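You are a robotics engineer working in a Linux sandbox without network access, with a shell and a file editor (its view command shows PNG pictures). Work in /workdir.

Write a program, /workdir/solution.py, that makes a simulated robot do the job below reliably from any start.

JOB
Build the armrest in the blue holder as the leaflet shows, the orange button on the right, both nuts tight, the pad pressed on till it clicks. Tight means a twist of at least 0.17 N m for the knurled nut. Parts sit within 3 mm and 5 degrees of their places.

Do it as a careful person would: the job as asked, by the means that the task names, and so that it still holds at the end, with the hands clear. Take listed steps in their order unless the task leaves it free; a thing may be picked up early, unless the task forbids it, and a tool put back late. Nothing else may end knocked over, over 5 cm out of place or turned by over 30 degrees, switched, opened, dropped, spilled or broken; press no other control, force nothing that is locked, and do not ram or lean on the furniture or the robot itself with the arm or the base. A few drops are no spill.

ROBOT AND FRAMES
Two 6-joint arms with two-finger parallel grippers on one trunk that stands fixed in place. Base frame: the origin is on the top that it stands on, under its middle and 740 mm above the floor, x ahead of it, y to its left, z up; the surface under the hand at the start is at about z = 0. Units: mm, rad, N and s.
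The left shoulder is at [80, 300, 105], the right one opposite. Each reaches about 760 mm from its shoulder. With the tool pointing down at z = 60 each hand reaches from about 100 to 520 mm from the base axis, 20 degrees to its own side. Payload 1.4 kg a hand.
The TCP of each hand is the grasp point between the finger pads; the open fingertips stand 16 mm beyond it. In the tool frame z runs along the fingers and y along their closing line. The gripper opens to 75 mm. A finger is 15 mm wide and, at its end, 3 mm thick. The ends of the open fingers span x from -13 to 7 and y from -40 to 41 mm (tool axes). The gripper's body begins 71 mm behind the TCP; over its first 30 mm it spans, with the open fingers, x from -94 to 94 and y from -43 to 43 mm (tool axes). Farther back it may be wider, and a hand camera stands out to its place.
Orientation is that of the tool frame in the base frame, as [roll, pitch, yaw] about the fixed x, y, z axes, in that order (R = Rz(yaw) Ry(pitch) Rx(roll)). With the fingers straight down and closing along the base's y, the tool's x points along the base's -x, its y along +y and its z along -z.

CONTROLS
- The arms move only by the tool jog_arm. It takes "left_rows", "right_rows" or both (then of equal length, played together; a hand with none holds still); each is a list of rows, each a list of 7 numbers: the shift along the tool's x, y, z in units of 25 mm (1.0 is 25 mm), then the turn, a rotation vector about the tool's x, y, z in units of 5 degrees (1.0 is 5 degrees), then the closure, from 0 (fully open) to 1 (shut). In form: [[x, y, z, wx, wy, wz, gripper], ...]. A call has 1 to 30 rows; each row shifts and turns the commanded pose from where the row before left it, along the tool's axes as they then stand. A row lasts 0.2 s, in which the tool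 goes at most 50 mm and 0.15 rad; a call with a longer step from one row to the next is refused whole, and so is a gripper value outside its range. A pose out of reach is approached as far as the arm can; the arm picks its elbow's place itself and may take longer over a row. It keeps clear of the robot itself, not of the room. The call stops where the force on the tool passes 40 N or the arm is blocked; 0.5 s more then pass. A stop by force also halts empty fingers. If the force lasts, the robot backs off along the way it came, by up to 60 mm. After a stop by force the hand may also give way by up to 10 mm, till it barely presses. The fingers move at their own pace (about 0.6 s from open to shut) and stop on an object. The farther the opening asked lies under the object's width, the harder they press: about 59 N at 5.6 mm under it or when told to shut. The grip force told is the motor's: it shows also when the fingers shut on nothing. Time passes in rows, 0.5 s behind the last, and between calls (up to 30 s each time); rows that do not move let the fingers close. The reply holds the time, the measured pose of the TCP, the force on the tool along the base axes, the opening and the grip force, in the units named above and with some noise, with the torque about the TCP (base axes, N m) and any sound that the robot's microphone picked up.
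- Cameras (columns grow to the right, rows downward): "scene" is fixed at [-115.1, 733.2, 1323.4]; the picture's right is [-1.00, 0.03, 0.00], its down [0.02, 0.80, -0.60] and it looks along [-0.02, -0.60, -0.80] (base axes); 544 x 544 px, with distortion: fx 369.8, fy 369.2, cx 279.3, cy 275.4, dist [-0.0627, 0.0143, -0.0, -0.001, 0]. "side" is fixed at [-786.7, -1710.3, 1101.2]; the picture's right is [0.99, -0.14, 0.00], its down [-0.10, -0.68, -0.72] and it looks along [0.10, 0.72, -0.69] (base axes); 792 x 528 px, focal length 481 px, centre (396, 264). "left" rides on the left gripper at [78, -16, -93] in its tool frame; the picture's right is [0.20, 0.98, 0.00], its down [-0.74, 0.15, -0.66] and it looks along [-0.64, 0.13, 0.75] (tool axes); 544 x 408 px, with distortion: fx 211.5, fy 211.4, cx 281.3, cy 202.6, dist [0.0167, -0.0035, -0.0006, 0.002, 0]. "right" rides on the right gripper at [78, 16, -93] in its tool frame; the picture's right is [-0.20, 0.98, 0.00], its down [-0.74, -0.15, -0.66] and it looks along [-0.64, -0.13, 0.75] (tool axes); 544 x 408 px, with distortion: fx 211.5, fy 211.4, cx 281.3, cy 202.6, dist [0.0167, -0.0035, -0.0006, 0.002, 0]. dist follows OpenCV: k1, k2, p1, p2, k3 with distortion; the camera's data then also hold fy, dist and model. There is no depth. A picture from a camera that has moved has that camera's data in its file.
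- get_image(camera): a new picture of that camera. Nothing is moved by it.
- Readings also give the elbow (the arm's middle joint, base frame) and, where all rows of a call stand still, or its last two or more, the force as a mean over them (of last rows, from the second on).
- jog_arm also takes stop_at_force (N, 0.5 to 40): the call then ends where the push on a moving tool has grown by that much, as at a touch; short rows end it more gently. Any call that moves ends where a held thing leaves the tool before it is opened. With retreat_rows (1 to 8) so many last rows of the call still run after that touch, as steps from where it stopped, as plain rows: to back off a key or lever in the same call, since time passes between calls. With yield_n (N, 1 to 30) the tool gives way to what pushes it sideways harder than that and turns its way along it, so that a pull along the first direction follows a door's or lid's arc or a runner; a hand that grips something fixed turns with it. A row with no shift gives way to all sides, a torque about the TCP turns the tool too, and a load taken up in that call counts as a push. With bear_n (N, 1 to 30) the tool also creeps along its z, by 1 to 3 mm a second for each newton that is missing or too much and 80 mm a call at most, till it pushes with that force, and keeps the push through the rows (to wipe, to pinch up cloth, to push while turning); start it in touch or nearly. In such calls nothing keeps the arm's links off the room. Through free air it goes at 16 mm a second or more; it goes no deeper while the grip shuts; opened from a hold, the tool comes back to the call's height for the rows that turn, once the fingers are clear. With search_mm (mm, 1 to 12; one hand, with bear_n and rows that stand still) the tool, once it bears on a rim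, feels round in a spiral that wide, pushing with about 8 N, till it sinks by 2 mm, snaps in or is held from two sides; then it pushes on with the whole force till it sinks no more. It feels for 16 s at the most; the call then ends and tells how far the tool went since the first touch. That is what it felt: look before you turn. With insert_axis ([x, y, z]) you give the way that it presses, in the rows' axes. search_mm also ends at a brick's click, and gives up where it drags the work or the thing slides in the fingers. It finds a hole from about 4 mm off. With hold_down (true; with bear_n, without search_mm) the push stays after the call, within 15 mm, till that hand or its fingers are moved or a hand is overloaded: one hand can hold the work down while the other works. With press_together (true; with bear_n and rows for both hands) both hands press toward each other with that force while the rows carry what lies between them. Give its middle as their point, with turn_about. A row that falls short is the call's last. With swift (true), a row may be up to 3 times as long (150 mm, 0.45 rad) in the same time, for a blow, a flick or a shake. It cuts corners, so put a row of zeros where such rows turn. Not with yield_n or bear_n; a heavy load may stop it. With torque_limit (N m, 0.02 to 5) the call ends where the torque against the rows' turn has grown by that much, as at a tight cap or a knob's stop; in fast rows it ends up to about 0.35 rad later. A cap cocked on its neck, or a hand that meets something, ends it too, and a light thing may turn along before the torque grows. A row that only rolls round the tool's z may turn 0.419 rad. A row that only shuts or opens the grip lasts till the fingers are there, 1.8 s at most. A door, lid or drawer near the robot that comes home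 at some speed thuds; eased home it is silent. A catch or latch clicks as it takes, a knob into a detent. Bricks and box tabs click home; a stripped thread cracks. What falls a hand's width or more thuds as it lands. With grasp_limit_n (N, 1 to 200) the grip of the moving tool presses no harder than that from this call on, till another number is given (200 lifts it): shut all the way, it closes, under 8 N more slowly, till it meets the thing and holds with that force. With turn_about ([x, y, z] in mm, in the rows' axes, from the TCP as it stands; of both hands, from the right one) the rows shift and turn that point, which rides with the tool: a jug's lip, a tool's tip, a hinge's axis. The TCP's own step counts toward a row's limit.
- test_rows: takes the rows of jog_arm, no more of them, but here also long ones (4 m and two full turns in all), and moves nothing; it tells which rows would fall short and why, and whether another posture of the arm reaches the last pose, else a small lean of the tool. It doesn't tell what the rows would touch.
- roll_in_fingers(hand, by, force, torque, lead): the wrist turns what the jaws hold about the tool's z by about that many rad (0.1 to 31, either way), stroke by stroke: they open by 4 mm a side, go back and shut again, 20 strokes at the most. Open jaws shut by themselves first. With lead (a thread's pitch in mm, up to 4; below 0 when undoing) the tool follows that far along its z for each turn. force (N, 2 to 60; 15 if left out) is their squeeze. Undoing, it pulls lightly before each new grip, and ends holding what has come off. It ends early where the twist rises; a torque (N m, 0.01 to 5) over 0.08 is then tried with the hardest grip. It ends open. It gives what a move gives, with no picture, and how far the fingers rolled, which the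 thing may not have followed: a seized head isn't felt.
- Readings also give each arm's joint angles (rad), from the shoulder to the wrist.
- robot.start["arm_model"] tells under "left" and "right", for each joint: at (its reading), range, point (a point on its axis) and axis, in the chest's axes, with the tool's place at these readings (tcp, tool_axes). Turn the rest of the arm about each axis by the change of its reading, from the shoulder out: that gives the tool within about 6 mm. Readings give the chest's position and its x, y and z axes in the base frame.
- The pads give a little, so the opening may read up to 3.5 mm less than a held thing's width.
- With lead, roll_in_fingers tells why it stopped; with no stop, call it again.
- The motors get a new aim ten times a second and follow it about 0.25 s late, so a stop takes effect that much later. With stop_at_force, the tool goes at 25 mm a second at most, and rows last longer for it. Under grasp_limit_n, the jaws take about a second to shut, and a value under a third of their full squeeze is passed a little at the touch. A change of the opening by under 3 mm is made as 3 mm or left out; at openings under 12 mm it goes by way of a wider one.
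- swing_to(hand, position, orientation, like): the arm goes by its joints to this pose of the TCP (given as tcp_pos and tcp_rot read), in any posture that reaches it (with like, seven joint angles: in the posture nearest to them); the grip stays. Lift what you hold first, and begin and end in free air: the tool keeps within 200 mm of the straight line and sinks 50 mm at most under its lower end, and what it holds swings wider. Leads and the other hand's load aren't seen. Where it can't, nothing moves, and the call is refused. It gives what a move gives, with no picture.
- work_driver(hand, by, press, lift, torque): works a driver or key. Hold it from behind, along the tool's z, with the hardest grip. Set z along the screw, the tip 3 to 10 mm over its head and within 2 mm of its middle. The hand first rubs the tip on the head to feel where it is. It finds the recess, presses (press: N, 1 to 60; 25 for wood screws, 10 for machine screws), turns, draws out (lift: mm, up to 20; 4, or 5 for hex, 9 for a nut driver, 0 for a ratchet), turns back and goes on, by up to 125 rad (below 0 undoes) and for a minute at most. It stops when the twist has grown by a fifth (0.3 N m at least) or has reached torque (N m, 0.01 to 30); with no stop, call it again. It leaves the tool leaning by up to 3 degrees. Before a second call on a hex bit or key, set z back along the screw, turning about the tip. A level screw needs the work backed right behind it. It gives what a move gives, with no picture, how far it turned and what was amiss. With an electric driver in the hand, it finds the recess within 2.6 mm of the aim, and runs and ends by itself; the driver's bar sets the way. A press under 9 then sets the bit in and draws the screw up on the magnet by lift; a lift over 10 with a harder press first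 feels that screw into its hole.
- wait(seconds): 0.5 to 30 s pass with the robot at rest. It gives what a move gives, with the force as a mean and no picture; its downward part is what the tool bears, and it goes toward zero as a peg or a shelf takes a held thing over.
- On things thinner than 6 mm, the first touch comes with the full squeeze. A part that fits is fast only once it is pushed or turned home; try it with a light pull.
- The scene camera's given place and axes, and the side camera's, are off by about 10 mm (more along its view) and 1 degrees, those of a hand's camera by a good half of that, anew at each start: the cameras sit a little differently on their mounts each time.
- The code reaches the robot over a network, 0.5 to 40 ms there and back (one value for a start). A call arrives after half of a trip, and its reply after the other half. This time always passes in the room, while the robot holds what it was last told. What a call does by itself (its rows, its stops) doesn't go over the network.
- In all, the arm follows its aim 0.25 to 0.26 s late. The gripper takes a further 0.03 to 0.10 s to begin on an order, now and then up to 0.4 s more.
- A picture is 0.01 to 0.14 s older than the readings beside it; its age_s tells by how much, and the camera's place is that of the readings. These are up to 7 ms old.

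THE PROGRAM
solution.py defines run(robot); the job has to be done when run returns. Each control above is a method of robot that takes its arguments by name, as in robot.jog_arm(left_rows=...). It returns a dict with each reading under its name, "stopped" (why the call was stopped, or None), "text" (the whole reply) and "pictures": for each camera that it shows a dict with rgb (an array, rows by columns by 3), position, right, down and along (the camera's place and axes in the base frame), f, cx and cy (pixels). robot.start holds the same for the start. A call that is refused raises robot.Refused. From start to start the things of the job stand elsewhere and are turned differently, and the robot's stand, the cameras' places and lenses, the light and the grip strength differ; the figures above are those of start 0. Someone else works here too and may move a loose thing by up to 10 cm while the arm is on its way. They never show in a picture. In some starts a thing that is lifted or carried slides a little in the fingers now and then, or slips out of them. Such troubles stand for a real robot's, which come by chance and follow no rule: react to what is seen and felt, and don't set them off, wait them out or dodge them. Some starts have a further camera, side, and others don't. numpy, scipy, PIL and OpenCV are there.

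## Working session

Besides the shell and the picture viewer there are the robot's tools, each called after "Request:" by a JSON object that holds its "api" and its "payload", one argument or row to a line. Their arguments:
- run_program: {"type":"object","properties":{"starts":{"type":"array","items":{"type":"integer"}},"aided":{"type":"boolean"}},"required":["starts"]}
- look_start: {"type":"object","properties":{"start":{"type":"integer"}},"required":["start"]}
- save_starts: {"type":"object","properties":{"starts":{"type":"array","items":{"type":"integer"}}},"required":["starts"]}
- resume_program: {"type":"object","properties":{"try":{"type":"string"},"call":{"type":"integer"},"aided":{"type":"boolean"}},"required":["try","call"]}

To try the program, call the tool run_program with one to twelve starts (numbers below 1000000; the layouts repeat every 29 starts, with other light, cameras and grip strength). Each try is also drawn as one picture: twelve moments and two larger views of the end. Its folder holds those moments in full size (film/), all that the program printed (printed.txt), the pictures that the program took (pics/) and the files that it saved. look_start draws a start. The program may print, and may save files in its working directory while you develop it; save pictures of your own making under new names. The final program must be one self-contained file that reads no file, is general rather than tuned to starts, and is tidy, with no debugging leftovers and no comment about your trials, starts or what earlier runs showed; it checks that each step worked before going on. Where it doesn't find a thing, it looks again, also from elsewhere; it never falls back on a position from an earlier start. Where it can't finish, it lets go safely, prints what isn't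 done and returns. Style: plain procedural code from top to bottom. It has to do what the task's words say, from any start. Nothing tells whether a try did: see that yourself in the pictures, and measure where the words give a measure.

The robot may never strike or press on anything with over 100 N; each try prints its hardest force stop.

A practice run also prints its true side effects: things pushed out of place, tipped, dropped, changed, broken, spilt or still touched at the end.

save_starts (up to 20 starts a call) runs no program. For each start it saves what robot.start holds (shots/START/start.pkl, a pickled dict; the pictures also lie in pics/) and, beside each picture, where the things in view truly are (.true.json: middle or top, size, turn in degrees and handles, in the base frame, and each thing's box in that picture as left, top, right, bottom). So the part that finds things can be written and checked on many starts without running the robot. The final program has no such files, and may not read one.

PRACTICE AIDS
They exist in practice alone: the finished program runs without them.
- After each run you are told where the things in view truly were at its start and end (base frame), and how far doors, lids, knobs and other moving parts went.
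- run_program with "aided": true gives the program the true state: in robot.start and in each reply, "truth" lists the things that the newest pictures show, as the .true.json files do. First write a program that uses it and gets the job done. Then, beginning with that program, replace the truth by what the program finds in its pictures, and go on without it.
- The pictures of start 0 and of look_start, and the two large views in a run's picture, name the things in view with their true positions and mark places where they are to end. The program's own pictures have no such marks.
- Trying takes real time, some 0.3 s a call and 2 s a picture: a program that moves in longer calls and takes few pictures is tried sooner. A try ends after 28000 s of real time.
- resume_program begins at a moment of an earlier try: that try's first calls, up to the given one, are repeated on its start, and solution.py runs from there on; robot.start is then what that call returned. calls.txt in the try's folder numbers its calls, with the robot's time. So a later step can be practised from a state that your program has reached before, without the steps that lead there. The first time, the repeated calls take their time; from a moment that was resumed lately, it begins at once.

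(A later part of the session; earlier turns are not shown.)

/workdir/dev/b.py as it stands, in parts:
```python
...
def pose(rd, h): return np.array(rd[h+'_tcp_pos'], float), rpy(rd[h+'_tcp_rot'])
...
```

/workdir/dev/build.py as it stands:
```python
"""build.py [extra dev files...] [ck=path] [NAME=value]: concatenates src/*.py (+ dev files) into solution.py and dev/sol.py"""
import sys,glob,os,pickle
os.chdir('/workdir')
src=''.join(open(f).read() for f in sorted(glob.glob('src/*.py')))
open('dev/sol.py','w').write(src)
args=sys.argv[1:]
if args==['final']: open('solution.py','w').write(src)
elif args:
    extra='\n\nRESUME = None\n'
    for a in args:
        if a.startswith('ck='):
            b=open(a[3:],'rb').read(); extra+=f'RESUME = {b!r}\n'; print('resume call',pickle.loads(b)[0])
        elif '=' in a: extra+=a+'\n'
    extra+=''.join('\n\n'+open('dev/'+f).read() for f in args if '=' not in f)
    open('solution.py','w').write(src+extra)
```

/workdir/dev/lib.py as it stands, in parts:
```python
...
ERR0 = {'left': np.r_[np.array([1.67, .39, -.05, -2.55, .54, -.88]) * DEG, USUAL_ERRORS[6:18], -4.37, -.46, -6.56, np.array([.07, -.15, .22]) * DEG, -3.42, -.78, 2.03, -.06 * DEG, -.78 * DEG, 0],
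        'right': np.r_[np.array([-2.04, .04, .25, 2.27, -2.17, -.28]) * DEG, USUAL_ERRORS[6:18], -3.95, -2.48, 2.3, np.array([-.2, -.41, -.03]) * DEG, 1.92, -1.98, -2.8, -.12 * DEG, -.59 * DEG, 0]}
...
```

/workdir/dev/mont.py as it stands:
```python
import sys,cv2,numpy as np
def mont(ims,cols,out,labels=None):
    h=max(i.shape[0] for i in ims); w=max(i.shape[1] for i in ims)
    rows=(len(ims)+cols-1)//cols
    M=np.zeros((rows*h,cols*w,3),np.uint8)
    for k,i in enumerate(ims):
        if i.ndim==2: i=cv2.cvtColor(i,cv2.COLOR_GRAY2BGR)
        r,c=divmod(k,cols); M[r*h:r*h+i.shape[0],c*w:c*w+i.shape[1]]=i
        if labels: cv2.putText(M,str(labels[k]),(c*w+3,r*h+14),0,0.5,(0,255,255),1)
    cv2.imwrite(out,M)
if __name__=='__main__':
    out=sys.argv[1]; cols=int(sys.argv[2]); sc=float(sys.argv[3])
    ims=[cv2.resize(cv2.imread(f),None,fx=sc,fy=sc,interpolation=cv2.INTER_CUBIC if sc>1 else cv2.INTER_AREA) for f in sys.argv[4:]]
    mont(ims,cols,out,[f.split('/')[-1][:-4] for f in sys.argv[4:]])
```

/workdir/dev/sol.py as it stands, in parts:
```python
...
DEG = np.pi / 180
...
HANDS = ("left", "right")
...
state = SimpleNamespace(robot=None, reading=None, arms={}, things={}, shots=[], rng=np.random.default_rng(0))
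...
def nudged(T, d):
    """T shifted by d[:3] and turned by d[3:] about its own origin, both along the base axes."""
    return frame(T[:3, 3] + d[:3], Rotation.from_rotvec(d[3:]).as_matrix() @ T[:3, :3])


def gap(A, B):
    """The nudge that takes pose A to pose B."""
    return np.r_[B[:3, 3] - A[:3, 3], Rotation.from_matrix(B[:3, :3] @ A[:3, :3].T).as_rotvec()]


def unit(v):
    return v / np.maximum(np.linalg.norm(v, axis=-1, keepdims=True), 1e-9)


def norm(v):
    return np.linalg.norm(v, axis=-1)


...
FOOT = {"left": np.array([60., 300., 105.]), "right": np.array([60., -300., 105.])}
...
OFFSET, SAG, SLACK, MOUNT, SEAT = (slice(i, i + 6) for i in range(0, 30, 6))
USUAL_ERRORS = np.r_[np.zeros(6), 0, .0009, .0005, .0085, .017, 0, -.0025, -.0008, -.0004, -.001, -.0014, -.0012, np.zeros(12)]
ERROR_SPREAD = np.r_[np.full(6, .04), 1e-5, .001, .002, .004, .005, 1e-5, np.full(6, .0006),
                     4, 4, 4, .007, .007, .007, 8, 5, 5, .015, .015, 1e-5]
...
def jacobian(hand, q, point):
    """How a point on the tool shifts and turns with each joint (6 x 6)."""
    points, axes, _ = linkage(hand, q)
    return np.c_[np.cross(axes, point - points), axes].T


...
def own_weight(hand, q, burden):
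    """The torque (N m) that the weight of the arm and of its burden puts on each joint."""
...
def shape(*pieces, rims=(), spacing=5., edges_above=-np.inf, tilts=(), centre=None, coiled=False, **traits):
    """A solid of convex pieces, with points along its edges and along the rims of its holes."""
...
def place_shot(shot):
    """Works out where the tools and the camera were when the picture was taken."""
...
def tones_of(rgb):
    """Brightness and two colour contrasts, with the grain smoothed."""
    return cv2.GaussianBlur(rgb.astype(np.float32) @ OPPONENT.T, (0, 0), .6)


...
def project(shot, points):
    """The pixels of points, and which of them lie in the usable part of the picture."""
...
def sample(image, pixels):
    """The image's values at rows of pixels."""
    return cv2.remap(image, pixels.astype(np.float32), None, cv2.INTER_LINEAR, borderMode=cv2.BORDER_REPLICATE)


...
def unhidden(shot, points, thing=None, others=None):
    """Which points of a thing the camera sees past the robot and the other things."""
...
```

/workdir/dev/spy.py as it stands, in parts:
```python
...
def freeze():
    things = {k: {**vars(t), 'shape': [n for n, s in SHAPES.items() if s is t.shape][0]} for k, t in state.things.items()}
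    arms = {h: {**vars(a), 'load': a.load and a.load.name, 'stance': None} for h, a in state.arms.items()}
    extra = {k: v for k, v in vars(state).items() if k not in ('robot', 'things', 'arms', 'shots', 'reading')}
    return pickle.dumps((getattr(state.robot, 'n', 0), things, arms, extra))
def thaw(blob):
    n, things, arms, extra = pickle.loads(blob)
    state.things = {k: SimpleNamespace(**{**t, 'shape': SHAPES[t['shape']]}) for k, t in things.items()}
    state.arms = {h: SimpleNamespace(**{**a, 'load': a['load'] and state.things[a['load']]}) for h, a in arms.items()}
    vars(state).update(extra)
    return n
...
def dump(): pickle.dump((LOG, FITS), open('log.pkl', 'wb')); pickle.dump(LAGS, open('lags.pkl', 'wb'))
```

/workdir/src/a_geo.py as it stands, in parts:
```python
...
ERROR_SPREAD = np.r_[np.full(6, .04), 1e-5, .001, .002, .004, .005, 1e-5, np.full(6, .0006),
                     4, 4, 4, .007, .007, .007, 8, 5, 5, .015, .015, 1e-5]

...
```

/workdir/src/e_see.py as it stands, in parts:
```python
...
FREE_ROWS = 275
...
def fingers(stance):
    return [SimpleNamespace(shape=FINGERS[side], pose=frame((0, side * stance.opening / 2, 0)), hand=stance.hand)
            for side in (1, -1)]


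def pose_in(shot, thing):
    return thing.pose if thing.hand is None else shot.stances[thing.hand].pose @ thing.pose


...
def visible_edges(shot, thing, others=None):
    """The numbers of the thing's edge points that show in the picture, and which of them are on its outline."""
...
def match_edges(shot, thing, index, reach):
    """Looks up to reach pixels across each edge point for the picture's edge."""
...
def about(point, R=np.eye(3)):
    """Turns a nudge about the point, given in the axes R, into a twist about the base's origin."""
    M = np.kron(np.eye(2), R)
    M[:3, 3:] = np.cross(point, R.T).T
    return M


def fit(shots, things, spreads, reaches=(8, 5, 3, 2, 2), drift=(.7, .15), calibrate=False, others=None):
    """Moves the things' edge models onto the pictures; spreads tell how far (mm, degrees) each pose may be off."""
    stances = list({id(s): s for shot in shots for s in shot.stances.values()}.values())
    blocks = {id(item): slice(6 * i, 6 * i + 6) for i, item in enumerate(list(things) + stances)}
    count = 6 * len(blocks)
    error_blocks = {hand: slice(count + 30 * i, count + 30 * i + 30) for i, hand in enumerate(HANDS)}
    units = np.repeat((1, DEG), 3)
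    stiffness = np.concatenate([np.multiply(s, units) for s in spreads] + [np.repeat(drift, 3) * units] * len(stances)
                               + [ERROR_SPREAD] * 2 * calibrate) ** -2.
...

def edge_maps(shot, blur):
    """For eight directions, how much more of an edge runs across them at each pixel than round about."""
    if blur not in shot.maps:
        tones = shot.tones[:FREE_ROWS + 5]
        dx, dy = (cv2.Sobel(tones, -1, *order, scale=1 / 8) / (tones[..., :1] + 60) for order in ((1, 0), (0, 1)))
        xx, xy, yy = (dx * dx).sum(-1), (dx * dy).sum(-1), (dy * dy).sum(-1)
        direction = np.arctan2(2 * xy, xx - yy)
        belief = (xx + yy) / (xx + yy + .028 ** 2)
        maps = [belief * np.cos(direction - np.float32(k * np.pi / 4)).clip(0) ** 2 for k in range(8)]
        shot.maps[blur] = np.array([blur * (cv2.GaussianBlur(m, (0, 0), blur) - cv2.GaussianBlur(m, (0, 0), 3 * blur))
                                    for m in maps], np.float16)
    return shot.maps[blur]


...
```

Request:
{"api": "run_program", "payload": {
  "starts": [0,24,4,13,17,26]
}}

```text
start 0: the program ran to its end; ended at 76 s after 56 calls; force stops 0; side effects: none; picture: runs/028_start0/film.png
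truly, at the start (base frame, mm): arm bracket middle [119.0, 5.0, 83.0], turned 143.0 degrees; guide sleeve middle [244.0, 309.0, 20.0], turned -43.0 degrees; arm column middle [459.0, 91.0, 68.0], turned 111.0 degrees; height button middle [197.0, -182.0, 19.0], turned 134.0 degrees; button spring middle [463.0, -51.0, 6.0], turned -73.0 degrees; head cover middle [330.0, -275.0, 13.0], turned -97.0 degrees; knurled nut middle [79.0, -160.0, 6.0], turned -83.0 degrees; knurled nut middle [168.0, -373.0, 6.0], turned 104.0 degrees; arm pad middle [432.0, -257.0, 16.0], turned -85.0 degrees; column stand middle [366.0, 300.0, 16.0], turned -90.0 degrees; fittings board middle [256.0, -230.0, 6.0], turned -90.0 degrees; leaflet middle [612.0, -284.0, 133.0], turned -92.0 degrees
truly, at the end (base frame, mm): arm bracket middle [119.0, 5.0, 83.0], turned 143.0 degrees; guide sleeve middle [244.0, 309.0, 20.0], turned -43.0 degrees; arm column middle [459.0, 91.0, 68.0], turned 111.0 degrees; height button middle [197.0, -182.0, 19.0], turned 134.0 degrees; button spring middle [463.0, -51.0, 6.0], turned -73.0 degrees; head cover middle [330.0, -275.0, 13.0], turned -97.0 degrees; knurled nut middle [79.0, -160.0, 6.0], turned -83.0 degrees; knurled nut middle [168.0, -373.0, 6.0], turned 104.0 degrees; arm pad middle [432.0, -257.0, 16.0], turned -85.0 degrees; fittings board middle [256.0, -230.0, 6.0], turned -90.0 degrees; leaflet middle [612.0, -284.0, 133.0], turned -92.0 degrees
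== checkpoint survey call 56 t 76.4 cpu 7

start 24: the program ran to its end; ended at 76 s after 56 calls; force stops 0; side effects: none; picture: runs/028_start24/film.png
truly, at the start (base frame, mm): arm bracket middle [223.0, -28.0, 83.0], turned 125.0 degrees; guide sleeve middle [34.0, -144.0, 20.0], turned -25.0 degrees; arm column middle [171.0, 126.0, 68.0], turned 37.0 degrees; height button middle [350.0, -258.0, 13.0], turned -51.0 degrees; button spring middle [366.0, -192.0, 6.0], turned 49.0 degrees; head cover middle [337.0, 79.0, 13.0], turned 172.0 degrees; knurled nut middle [433.0, -217.0, 6.0], turned -4.0 degrees; knurled nut middle [543.0, -387.0, 6.0], turned -97.0 degrees; arm pad middle [539.0, -214.0, 16.0], turned -49.0 degrees; fittings board middle [345.0, -350.0, 6.0], turned -55.0 degrees; leaflet middle [698.0, -138.0, 133.0], turned -43.0 degrees; column stand middle [48.0, 123.0, 16.0], turned -57.0 degrees
truly, at the end (base frame, mm): arm bracket middle [223.0, -28.0, 83.0], turned 125.0 degrees; guide sleeve middle [34.0, -144.0, 20.0], turned -25.0 degrees; arm column middle [171.0, 126.0, 68.0], turned 37.0 degrees; height button middle [350.0, -258.0, 13.0], turned -51.0 degrees; button spring middle [366.0, -192.0, 6.0], turned 49.0 degrees; head cover middle [337.0, 79.0, 13.0], turned 172.0 degrees; knurled nut middle [433.0, -217.0, 6.0], turned -4.0 degrees; knurled nut middle [543.0, -387.0, 6.0], turned -97.0 degrees; arm pad middle [539.0, -214.0, 16.0], turned -49.0 degrees; column stand middle [48.0, 123.0, 16.0], turned -57.0 degrees; fittings board middle [345.0, -350.0, 6.0], turned -55.0 degrees
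== checkpoint survey call 56 t 76.3 cpu 7

start 4: the program ran to its end; ended at 80 s after 57 calls; force stops 0; side effects: none; picture: runs/028_start4/film.png
truly, at the start (base frame, mm): arm bracket middle [195.0, 69.0, 83.0], turned -157.0 degrees; guide sleeve middle [221.0, 286.0, 20.0], turned -147.0 degrees; arm column middle [568.0, 52.0, 68.0], turned 59.0 degrees; height button middle [112.0, -159.0, 19.0], turned 128.0 degrees; button spring middle [432.0, -86.0, 6.0], turned -20.0 degrees; head cover middle [349.0, -266.0, 13.0], turned 87.0 degrees; knurled nut middle [373.0, -139.0, 6.0], turned -45.0 degrees; knurled nut middle [259.0, -371.0, 11.0], turned 15.0 degrees; arm pad middle [437.0, -283.0, 16.0], turned 90.0 degrees; fittings board middle [242.0, -261.0, 6.0], turned -85.0 degrees; leaflet middle [615.0, -390.0, 133.0], turned -90.0 degrees; column stand middle [475.0, 100.0, 16.0], turned -53.0 degrees
truly, at the end (base frame, mm): arm bracket middle [195.0, 69.0, 83.0], turned -157.0 degrees; guide sleeve middle [221.0, 286.0, 20.0], turned -147.0 degrees; arm column middle [568.0, 52.0, 68.0], turned 59.0 degrees; height button middle [112.0, -159.0, 19.0], turned 128.0 degrees; head cover middle [349.0, -266.0, 13.0], turned 87.0 degrees; knurled nut middle [373.0, -139.0, 6.0], turned -45.0 degrees; knurled nut middle [259.0, -371.0, 11.0], turned 15.0 degrees; arm pad middle [437.0, -283.0, 16.0], turned 90.0 degrees; fittings board middle [242.0, -261.0, 6.0], turned -85.0 degrees
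== checkpoint survey call 57 t 80.1 cpu 7

start 13: the program ran to its end; ended at 75 s after 56 calls; force stops 0; side effects: none; picture: runs/028_start13/film.png
truly, at the start (base frame, mm): arm bracket middle [467.0, 136.0, 83.0], turned 167.0 degrees; guide sleeve middle [202.0, 196.0, 20.0], turned -27.0 degrees; arm column middle [564.0, 459.0, 18.0], turned -41.0 degrees; head cover middle [288.0, -124.0, 13.0], turned -99.0 degrees; arm pad middle [423.0, -124.0, 16.0], turned 88.0 degrees; column stand middle [443.0, 355.0, 16.0], turned -63.0 degrees; leaflet middle [591.0, -157.0, 133.0], turned -91.0 degrees; fittings board middle [166.0, -45.0, 6.0], turned -112.0 degrees
truly, at the end (base frame, mm): arm bracket middle [467.0, 136.0, 83.0], turned 167.0 degrees; guide sleeve middle [202.0, 196.0, 20.0], turned -27.0 degrees; arm column middle [564.0, 459.0, 18.0], turned -41.0 degrees; height button middle [395.0, 41.0, 19.0], turned 173.0 degrees; head cover middle [288.0, -124.0, 13.0], turned -99.0 degrees; arm pad middle [423.0, -124.0, 16.0], turned 88.0 degrees
== checkpoint survey call 56 t 75.3 cpu 7

start 17: the program ran to its end; ended at 75 s after 56 calls; force stops 0; side effects: none; picture: runs/028_start17/film.png
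truly, at the start (base frame, mm): arm bracket middle [45.0, 114.0, 83.0], turned 173.0 degrees; guide sleeve middle [288.0, 195.0, 20.0], turned -147.0 degrees; arm column middle [388.0, 146.0, 68.0], turned -67.0 degrees; height button middle [232.0, -83.0, 19.0], turned -32.0 degrees; head cover middle [183.0, -292.0, 13.0], turned -95.0 degrees; knurled nut middle [337.0, -226.0, 6.0], turned -26.0 degrees; knurled nut middle [330.0, -278.0, 6.0], turned 141.0 degrees; arm pad middle [404.0, -173.0, 16.0], turned -91.0 degrees; column stand middle [366.0, 300.0, 16.0], turned -90.0 degrees; fittings board middle [256.0, -230.0, 6.0], turned -90.0 degrees; leaflet middle [603.0, -351.0, 133.0], turned -95.0 degrees
truly, at the end (base frame, mm): arm bracket middle [45.0, 114.0, 83.0], turned 173.0 degrees; guide sleeve middle [288.0, 195.0, 20.0], turned -147.0 degrees; arm column middle [388.0, 146.0, 68.0], turned -67.0 degrees; height button middle [232.0, -83.0, 19.0], turned -32.0 degrees; head cover middle [183.0, -292.0, 13.0], turned -95.0 degrees; knurled nut middle [337.0, -226.0, 6.0], turned -26.0 degrees; knurled nut middle [330.0, -278.0, 6.0], turned 141.0 degrees; arm pad middle [404.0, -173.0, 16.0], turned -91.0 degrees; fittings board middle [256.0, -230.0, 6.0], turned -90.0 degrees
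== checkpoint survey call 56 t 74.8 cpu 7

start 26: the program ran to its end; ended at 78 s after 56 calls; force stops 0; side effects: none; picture: runs/028_start26/film.png
truly, at the start (base frame, mm): arm bracket middle [156.0, 450.0, 83.0], turned 81.0 degrees; guide sleeve middle [525.0, 118.0, 20.0], turned 178.0 degrees; arm column middle [300.0, 337.0, 68.0], turned 106.0 degrees; height button middle [124.0, 35.0, 19.0], turned 173.0 degrees; head cover middle [343.0, -150.0, 13.0], turned 97.0 degrees; knurled nut middle [54.0, -146.0, 6.0], turned 18.0 degrees; arm pad middle [427.0, -121.0, 16.0], turned -90.0 degrees; column stand middle [413.0, 419.0, 16.0], turned -110.0 degrees; leaflet middle [595.0, -186.0, 133.0], turned -84.0 degrees; fittings board middle [256.0, -130.0, 6.0], turned -90.0 degrees
truly, at the end (base frame, mm): arm bracket middle [156.0, 450.0, 83.0], turned 81.0 degrees; guide sleeve middle [525.0, 118.0, 20.0], turned 178.0 degrees; arm column middle [300.0, 337.0, 68.0], turned 106.0 degrees; height button middle [124.0, 35.0, 19.0], turned 173.0 degrees; button spring middle [199.0, -200.0, 6.0], turned -41.0 degrees; head cover middle [343.0, -150.0, 13.0], turned 97.0 degrees; knurled nut middle [54.0, -146.0, 6.0], turned 18.0 degrees; arm pad middle [427.0, -121.0, 16.0], turned -90.0 degrees; column stand middle [413.0, 419.0, 16.0], turned -110.0 degrees
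== checkpoint survey call 56 t 77.7 cpu 7
```

```bash
ls /workdir/runs | tail -7
```

```text
027_start0
028_start0
028_start13
028_start17
028_start24
028_start26
028_start4
```

```bash
cd /workdir/dev; cat > sv.py <<'E'
import sys, glob, os
exec(open('sol.py').read()); exec(open('lib.py').read()); exec(open('spy.py').read())
from mont import mont
def load(run, name='shots.pkl'):
    blob, shots = pickle.load(open(f'../runs/{run}/{name}', 'rb')); thaw(blob)
    shots = [SimpleNamespace(**s) for s in shots]
    for s in shots: s.tones = tones_of(s.rgb); s.maps = {}; place_shot(s)
    return shots
if __name__ == '__main__':
    shots = load(sys.argv[1])
    mont([s.rgb[:300, :, ::-1][::-1, ::-1] for s in shots[int(sys.argv[2])::2]][:12], 3, '../view/a.png', list(range(int(sys.argv[2]), 26, 2)))
E
python sv.py 028_start24 0
```

```text
(no output)
```

View /workdir/view/a.png

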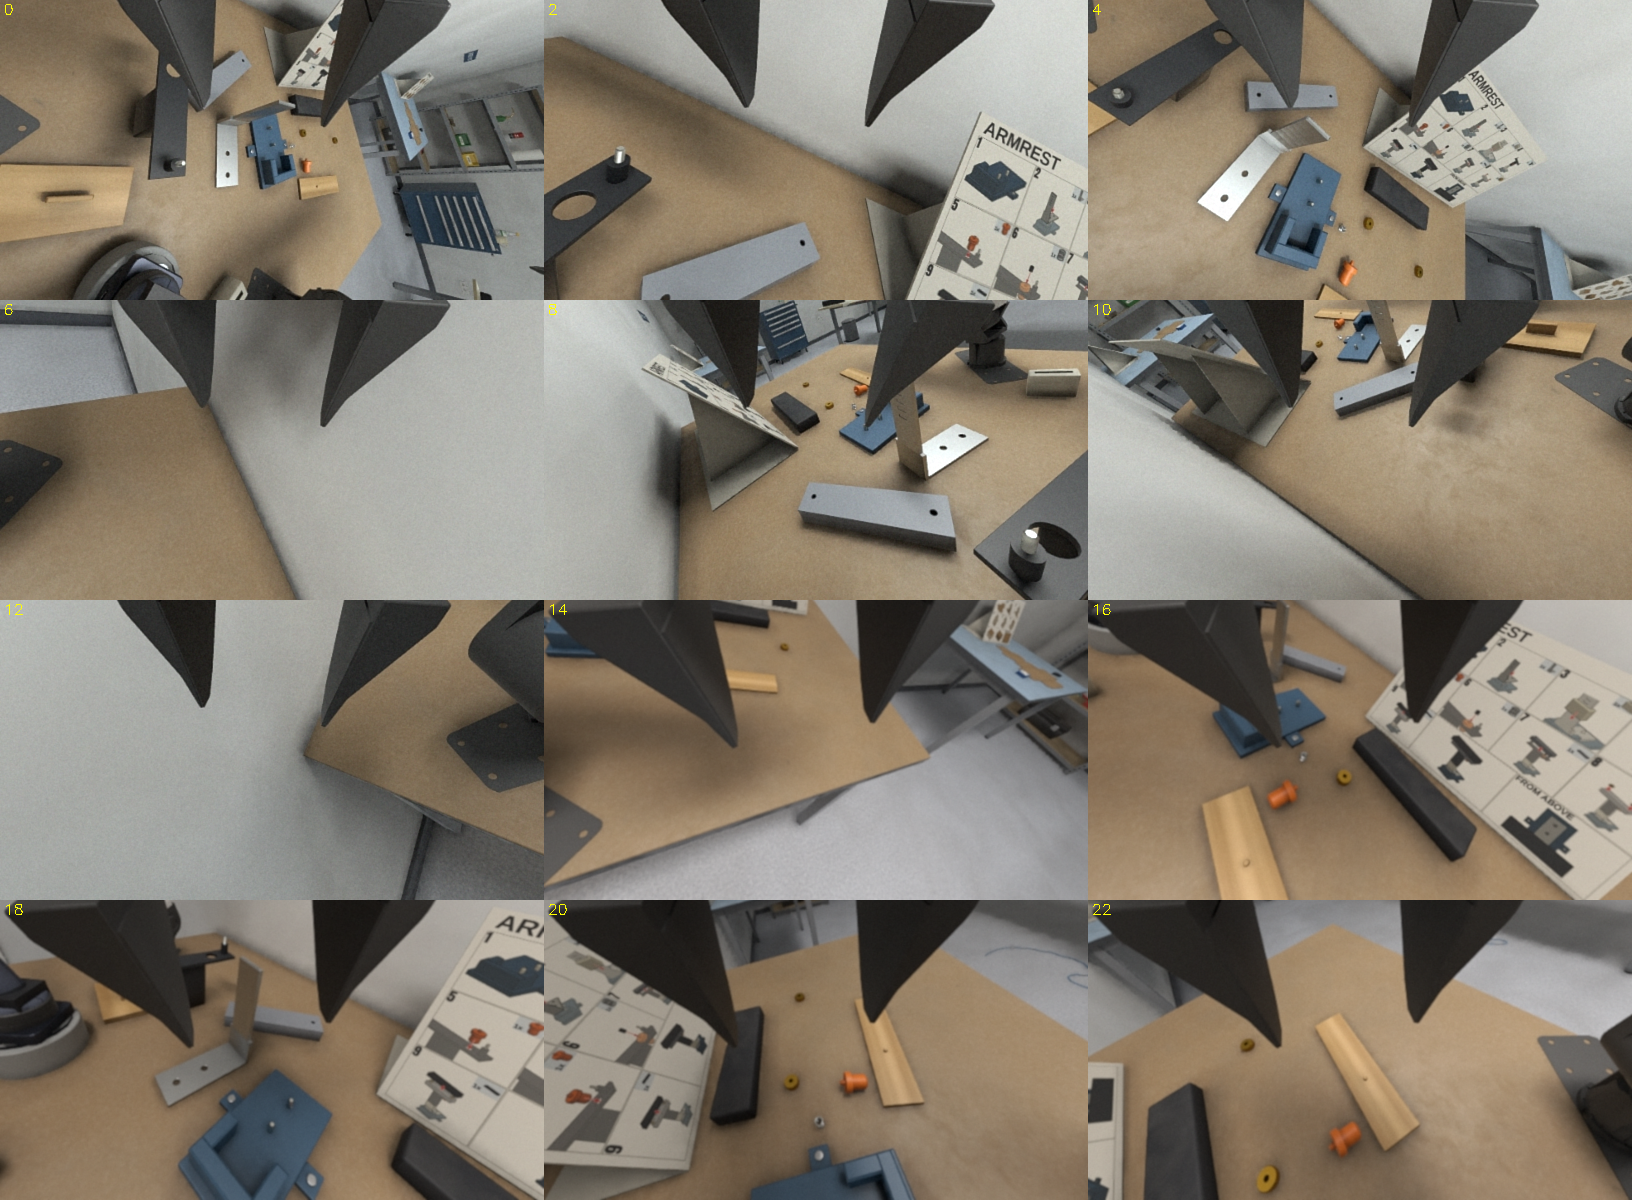

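```bash
cd /workdir; python - <<'E'
s=open('src/e_see.py').read()
a=s.index('def fit('); b=s.index('def edge_maps')
new='''def common_features(shots):
    """For each two pictures that show the same small features, the cameras' rays to them."""
    sift, features, ties = cv2.SIFT_create(700, contrastThreshold=.02), [], []
    for shot in shots:
        spots, marks = sift.detectAndCompute(cv2.cvtColor(shot.rgb[:FREE_ROWS], cv2.COLOR_RGB2GRAY), None)
        if len(spots) > 8:
            flat = cv2.undistortPoints(np.array([[spot.pt] for spot in spots]) - .25, shot.lens, shot.dist)[:, 0]
            features.append((shot, unit(np.c_[flat, np.ones(len(flat))]), np.sqrt(marks / marks.sum(1, keepdims=True))))
    for (first, a, marks_a), (second, b, marks_b) in itertools.combinations(features, 2):
        unlike = 1 - marks_a @ marks_b.T
        best, (least, next_least) = unlike.argmin(1), np.partition(unlike, 1, 1)[:, :2].T
        good = (least < .55 * next_least) & (unlike.argmin(0)[best] == np.arange(len(a))) & (norm(a - b[best]) > .02)
        if good.sum() > 5:
            ties.append((first, second, a[good], b[best[good]]))
    return ties


def ray_misses(first, second, a, b):
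    """By how many pixels the rays of two cameras miss each other, and how that changes with a twist of the first."""
    (a, moment_a), (b, moment_b) = [(rays @ T[:3, :3].T, np.cross(T[:3, 3], rays @ T[:3, :3].T))
                                    for rays, T in ((a, first.pose), (b, second.pose))]
    base = second.pose[:3, 3] - first.pose[:3, 3]
    scale = first.lens[0, 0] / np.sqrt((np.cross(base, a) ** 2 + np.cross(base, b) ** 2).sum(1) + 400)
    change = np.c_[np.cross(a, b), np.cross(a, moment_b) + np.cross(moment_a, b)]
    return -(a * moment_b + b * moment_a).sum(1) * scale, change * scale[:, None]


def fit(shots, things, spreads, reaches=(8, 5, 3, 2, 2), drift=(.7, .15), ties=None):
    """Moves the things' edge models onto the pictures; spreads tell how far (mm, degrees) each pose may be off.

    With ties between the pictures, the arms are calibrated as well.
    """
    calibrate = ties is not None
    stances = list({id(s): s for shot in shots for s in shot.stances.values()}.values())
    blocks = {id(item): slice(6 * i, 6 * i + 6) for i, item in enumerate(list(things) + stances)}
    count = 6 * len(blocks)
    error_blocks = {hand: slice(count + 30 * i, count + 30 * i + 30) for i, hand in enumerate(HANDS)}
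    units = np.repeat((1, DEG), 3)
    stiffness = np.concatenate([np.multiply(s, units) for s in spreads] + [np.repeat(drift, 3) * units] * len(stances)
                               + [ERROR_SPREAD] * 2 * calibrate) ** -2.
    guesses = [thing.pose for thing in things]
    pairs = [(shot, thing) for shot in shots
             for thing in list(things) + (fingers(shot.stances[shot.hand]) if calibrate else [])]

    def tool_motion(stance):
        M = np.zeros((6, len(stiffness)))
        M[:, blocks[id(stance)]] = about(stance.pose[:3, 3])
        if calibrate:
            J, load = jacobian(stance.hand, stance.q, np.zeros(3)), own_weight(stance.hand, stance.motors, stance.burden)
            M[:, error_blocks[stance.hand]] = np.hstack([J, J * load, J * stance.way, 0 * J, about(FOOT[stance.hand])])
        return M

    def camera_motion(shot):
        M = tool_motion(shot.stances[shot.hand])
        if calibrate:
            M[:, error_blocks[shot.hand]][:, MOUNT] = about(shot.pose[:3, 3], shot.stances[shot.hand].pose[:3, :3])
        return M

    def add(offsets, J, M, weight):
        width = max(reach / 2, 1.)
        weighted = J.T * (weight / (1 + (offsets / width) ** 2) ** 2 / width)
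        H[:] += M.T @ (weighted @ J) @ M
        b[:] += M.T @ (weighted @ offsets)

    for round_number, reach in enumerate(reaches):
        cameras = {id(shot): camera_motion(place_shot(shot)) for shot in shots}
        if round_number in (0, len(reaches) - 2):
            edges = [visible_edges(shot, thing)[0] for shot, thing in pairs]
        H = np.diag(stiffness)
        b = -stiffness * np.concatenate([gap(g, t.pose) for g, t in zip(guesses, things)] + [s.drift for s in stances]
                                        + [state.arms[hand].errors - USUAL_ERRORS for hand in HANDS] * calibrate)
        for tie in ties or ():
            add(*ray_misses(*tie), cameras[id(tie[0])] - cameras[id(tie[1])], .3)
        for (shot, thing), index in zip(pairs, edges):
            if len(index) < 4:
                continue
            parent = shot.stances.get(thing.hand)
            M = (tool_motion(parent) if parent else 0) - cameras[id(shot)]
            if id(thing) in blocks:
                M[:, blocks[id(thing)]] = about(pose_in(shot, thing)[:3, 3], parent.pose[:3, :3] if parent else np.eye(3))
            match = match_edges(shot, thing, index, reach)
            add(match.offset, np.c_[match.pull, np.cross(match.points, match.pull)], M,
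                match.size * match.belief * (1 if id(thing) in blocks else .3))
        step = np.linalg.solve(H, b)
        for thing in things:
            thing.pose = nudged(thing.pose, step[blocks[id(thing)]])
        for stance in stances:
            stance.drift = stance.drift + step[blocks[id(stance)]]
        for hand in HANDS * calibrate:
            state.arms[hand].errors = state.arms[hand].errors + step[error_blocks[hand]]
    for shot in shots:
        place_shot(shot)
    return np.sqrt(np.diag(np.linalg.inv(H)))[:6 * len(things)].reshape(-1, 6) / units


'''
open('src/e_see.py','w').write(s[:a]+new+s[b:])
E
python dev/build.py; cd dev; cat > t.py <<'E'
from sv import *
for run in sys.argv[1:]:
    shots=load(run); t=time.time()
    ties=common_features(shots); t1=time.time()
    def stat():
        e=np.concatenate([ray_misses(*x)[0] for x in ties]); cross=np.concatenate([np.full(len(x[2]),x[0].hand!=x[1].hand) for x in ties])
        return len(e), np.median(abs(e)).round(2), (abs(e)<1).mean().round(2), (cross&(abs(e)<1)).sum()
    s0=stat()
    fit(shots,[],[],reaches=(30,30,20,20,14,10,7,5,3,2,2),ties=ties)
    print(run,len(ties),s0,stat(),round(t1-t,1),round(time.time()-t1,1))
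    cnt=np.zeros(len(shots),int)
    for x in ties:
        n=(abs(ray_misses(*x)[0])<1).sum()
        for s in x[:2]: cnt[[id(z) for z in shots].index(id(s))]+=n
    print(cnt)
    for h in HANDS:
        for e in [state.arms[h].errors]+[ERR0[h]]*run.endswith('t0'): print('  ',h,e[OFFSET]/DEG,e[MOUNT]/(1,1,1,DEG,DEG,DEG),e[SEAT]/(1,1,1,DEG,DEG,DEG))
E
python t.py 028_start{0,24,4,13,17,26}
```

```text
028_start0 201 (4488, np.float64(8.92), np.float64(0.08), np.int64(26)) (4488, np.float64(0.48), np.float64(0.56), np.int64(1048)) 1.2 1.6
[447 228 516 622  22   7   2  86  96  15  35   2   0 105 144 210 330 318  93 232 211 286 366 354  44 273]
   left [ 1.24  1.06 -0.81 -2.16  0.43 -1.15] [-4.54 -0.83 -7.25  0.06 -0.08  0.23] [-4.09 -1.37 -0.48  0.04 -0.28 -0.  ]
   left [ 1.67  0.39 -0.05 -2.55  0.54 -0.88] [-4.37 -0.46 -6.56  0.07 -0.15  0.22] [-3.42 -0.78  2.03 -0.06 -0.78  0.  ]
   right [-2.3  -0.14  1.11  1.59 -2.18 -0.31] [-3.43 -1.74  2.95 -0.13 -0.38 -0.08] [ 4.09  1.37  0.48  0.11  0.28 -0.  ]
   right [-2.04  0.04  0.25  2.27 -2.17 -0.28] [-3.95 -2.48  2.3  -0.2  -0.41 -0.03] [ 1.92 -1.98 -2.8  -0.12 -0.59  0.  ]
028_start24 153 (2634, np.float64(12.04), np.float64(0.1), np.int64(19)) (2634, np.float64(0.79), np.float64(0.52), np.int64(455)) 1.0 1.4
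[ 85   7 224 231 279   1   1  38  39  12  31   7   0 198   9  12 120 231 160 216 276 301  25   7  97 153]
   left [ 2.27 -0.88 -1.07 -2.98  1.31 -1.13] [ 4.83 -0.72 -1.08 -0.2   0.05  0.36] [-4.51  1.58  0.5  -0.39  1.04 -0.  ]
   right [-1.57  0.53  1.53  3.4  -0.43  0.14] [-13.21  -1.78   7.39   0.15   0.05  -0.  ] [ 4.51 -1.58 -0.5   0.24 -1.04 -0.  ]
028_start4 194 (4157, np.float64(6.02), np.float64(0.11), np.int64(132)) (4157, np.float64(0.46), np.float64(0.59), np.int64(1142)) 1.4 1.7
[411 228  48   3 608 723   3  51  93  77  23   1   1 231 345 310 202  78 126 345  25  56  72 362 292 156]
   left [-0.31  0.3  -0.89 -3.45 -1.09 -6.51] [ -0.07   3.42 -11.83  -0.22  -0.36  -0.09] [-0.61 -1.2  -3.05  0.38  0.34  0.  ]
   right [-0.84  1.5  -1.36 -0.45 -1.04 -2.68] [-2.08 -3.03  1.71 -0.   -0.59  0.04] [ 0.61  1.2   3.05  0.57 -0.34 -0.  ]
028_start13 224 (5759, np.float64(4.59), np.float64(0.12), np.int64(291)) (5759, np.float64(0.31), np.float64(0.63), np.int64(1683)) 1.8 1.8
[611 177  49  40  33 688 592 214 311  29 105  21   3   7  44 417 615 476 126 266 538 617 505 271 451   6]
   left [-0.5  -0.3   0.14  0.48 -1.13  2.06] [-7.4   4.13  9.16  0.08 -0.07 -0.46] [0.07 1.95 0.21 0.1  0.07 0.  ]
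   right [-0.44 -0.09 -0.39  0.56 -2.06  0.7 ] [ 4.45  1.35  3.75 -0.09  0.43 -0.04] [-0.07 -1.95 -0.21 -0.17 -0.07 -0.  ]
028_start17 172 (2872, np.float64(4.31), np.float64(0.17), np.int64(151)) (2872, np.float64(0.76), np.float64(0.52), np.int64(434)) 1.2 1.6
[138 194 246  19   6   1  51  46   7  28  55   0   1 186 174 219 239  53 138 158 161 248 297  83 208  48]
   left [ 0.8   1.01  0.19 -0.81  1.84 -0.42] [ 2.11 -5.18 -3.97  0.02  0.09  0.06] [-1.31 -1.98 -0.33  0.17 -0.13 -0.  ]
   right [-0.35  0.26  0.15  0.42  0.85 -1.58] [-7.06 -2.09  2.02  0.31  0.06  0.2 ] [ 1.31  1.98  0.33 -0.07  0.13 -0.  ]
028_start26 199 (3910, np.float64(8.41), np.float64(0.09), np.int64(53)) (3910, np.float64(0.37), np.float64(0.59), np.int64(997)) 1.8 1.8
[213  26 122 587 658  10  13 128 124  82  20  19   7  58 169 239  18 274  83 213 417 231 323 418 157  41]
   left [ 1.23 -0.8   0.69 -0.21  1.35  2.68] [10.2   0.   -7.26 -0.2   0.42  0.31] [-2.65  1.3  -0.71  0.19  0.37 -0.  ]
   right [-1.03  0.1   1.74  2.88 -1.48  4.15] [10.9  -1.22 -3.08 -0.2  -0.21 -0.3 ] [ 2.65 -1.3   0.71  0.03 -0.37 -0.  ]
```

```bash
cd /workdir; sed -i 's/4, 4, 4, .007, .007, .007, 8, 5, 5/7, 5, 7, .007, .007, .007, 8, 5, 5/' src/a_geo.py; python dev/build.py; cd dev; cat >> sv.py <<'E'
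def aligned(run):
    if os.path.exists(f'../runs/{run}/aligned.pkl'): return load(run, 'aligned.pkl')
    shots = load(run); ties = common_features(shots)
    fit(shots, [], [], reaches=(30, 30, 20, 20, 14, 10, 7, 5, 3, 2, 2), ties=ties)
    pickle.dump((freeze(), [{k: v for k, v in vars(s).items() if k not in ('tones', 'maps')} for s in shots]), open(f'../runs/{run}/aligned.pkl', 'wb'))
    return shots
E
cat > t.py <<'E'
from sv import *
import warnings; warnings.simplefilter('ignore')
ims=[]
for run in sys.argv[1:]:
    shots=aligned(run)
    X,Y=np.meshgrid(np.arange(750,-50,-2.),np.arange(600,-600,-2.),indexing='ij'); P=np.stack([X,Y,0*X+6],-1)
    st=[];tc=[]
    for s in shots:
        px,ok=project(s,P)
        v=unhidden(s,P[::8,::8].reshape(-1,3)).reshape(P[::8,::8].shape[:2]); v=cv2.resize(cv2.erode(v.astype(np.uint8),np.ones((2,2),np.uint8)),X.shape[::-1],interpolation=0)>0
        c=sample(s.rgb,px).astype(np.float32); c[~(ok&v)]=np.nan; st.append(c)
        tc.append(np.nanmedian(c[120:350,80:520].reshape(-1,3),0))
    print(run,np.array(tc)[:,1].round(), np.nanmedian(tc[:13],0),np.nanmedian(tc[13:],0))
    ims.append(np.nan_to_num(np.nanmedian(st,0)).astype(np.uint8)[...,::-1])
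mont(ims,3,'../view/a.png')
E
python t.py 028_start{0,24,4,13,17,26}
```

```text
028_start0 [120. 115. 111. 121. 120. 108. 127. 110. 103. 121. 117. 125.  89. 131. 118. 121. 130. 132. 120. 126. 123. 108. 119. 122. 105. 124.] [136. 117.  95.] [143. 122. 100.]
028_start24 [130. 121. 119. 123. 134. 136. 124. 126. 141. 136. 147. 135. 107. 104. 122. 105. 116. 100. 105. 115. 122. 130. 140. 106. 104. 111.] [147. 130. 105.] [133. 111.  88.]
028_start4 [128. 140. 124. 141. 137. 130. 136. 140. 142. 143. 138. 141. 117. 136. 139. 135. 144. 140. 143. 118. 150. 146. 144. 160. 135. 128.] [159. 138. 108.] [166. 140. 110.]
028_start13 [ 98. 110. 110. 114. 113. 108. 101.  99. 110. 109. 128. 114.  75. 117. 102. 106. 106. 110. 113. 108. 117. 105. 114. 108. 107. 112.] [129. 110.  91.] [123. 108.  94.]
028_start17 [100. 118. 115. 105. 105. 102. 103. 111. 111.  98. 104. 109.  76. 115. 103. 100. 109. 107. 104.  96. 117. 105. 121. 113. 117. 100.] [119. 105.  87.] [123. 107.  86.]
028_start26 [129. 102. 108. 116. 132. 122. 117. 132. 125. 119. 114. 124.  79. 115. 109. 112. 131. 114. 120. 118. 112. 116. 129. 118. 122. 120.] [143. 119.  96.] [145. 118.  92.]
```

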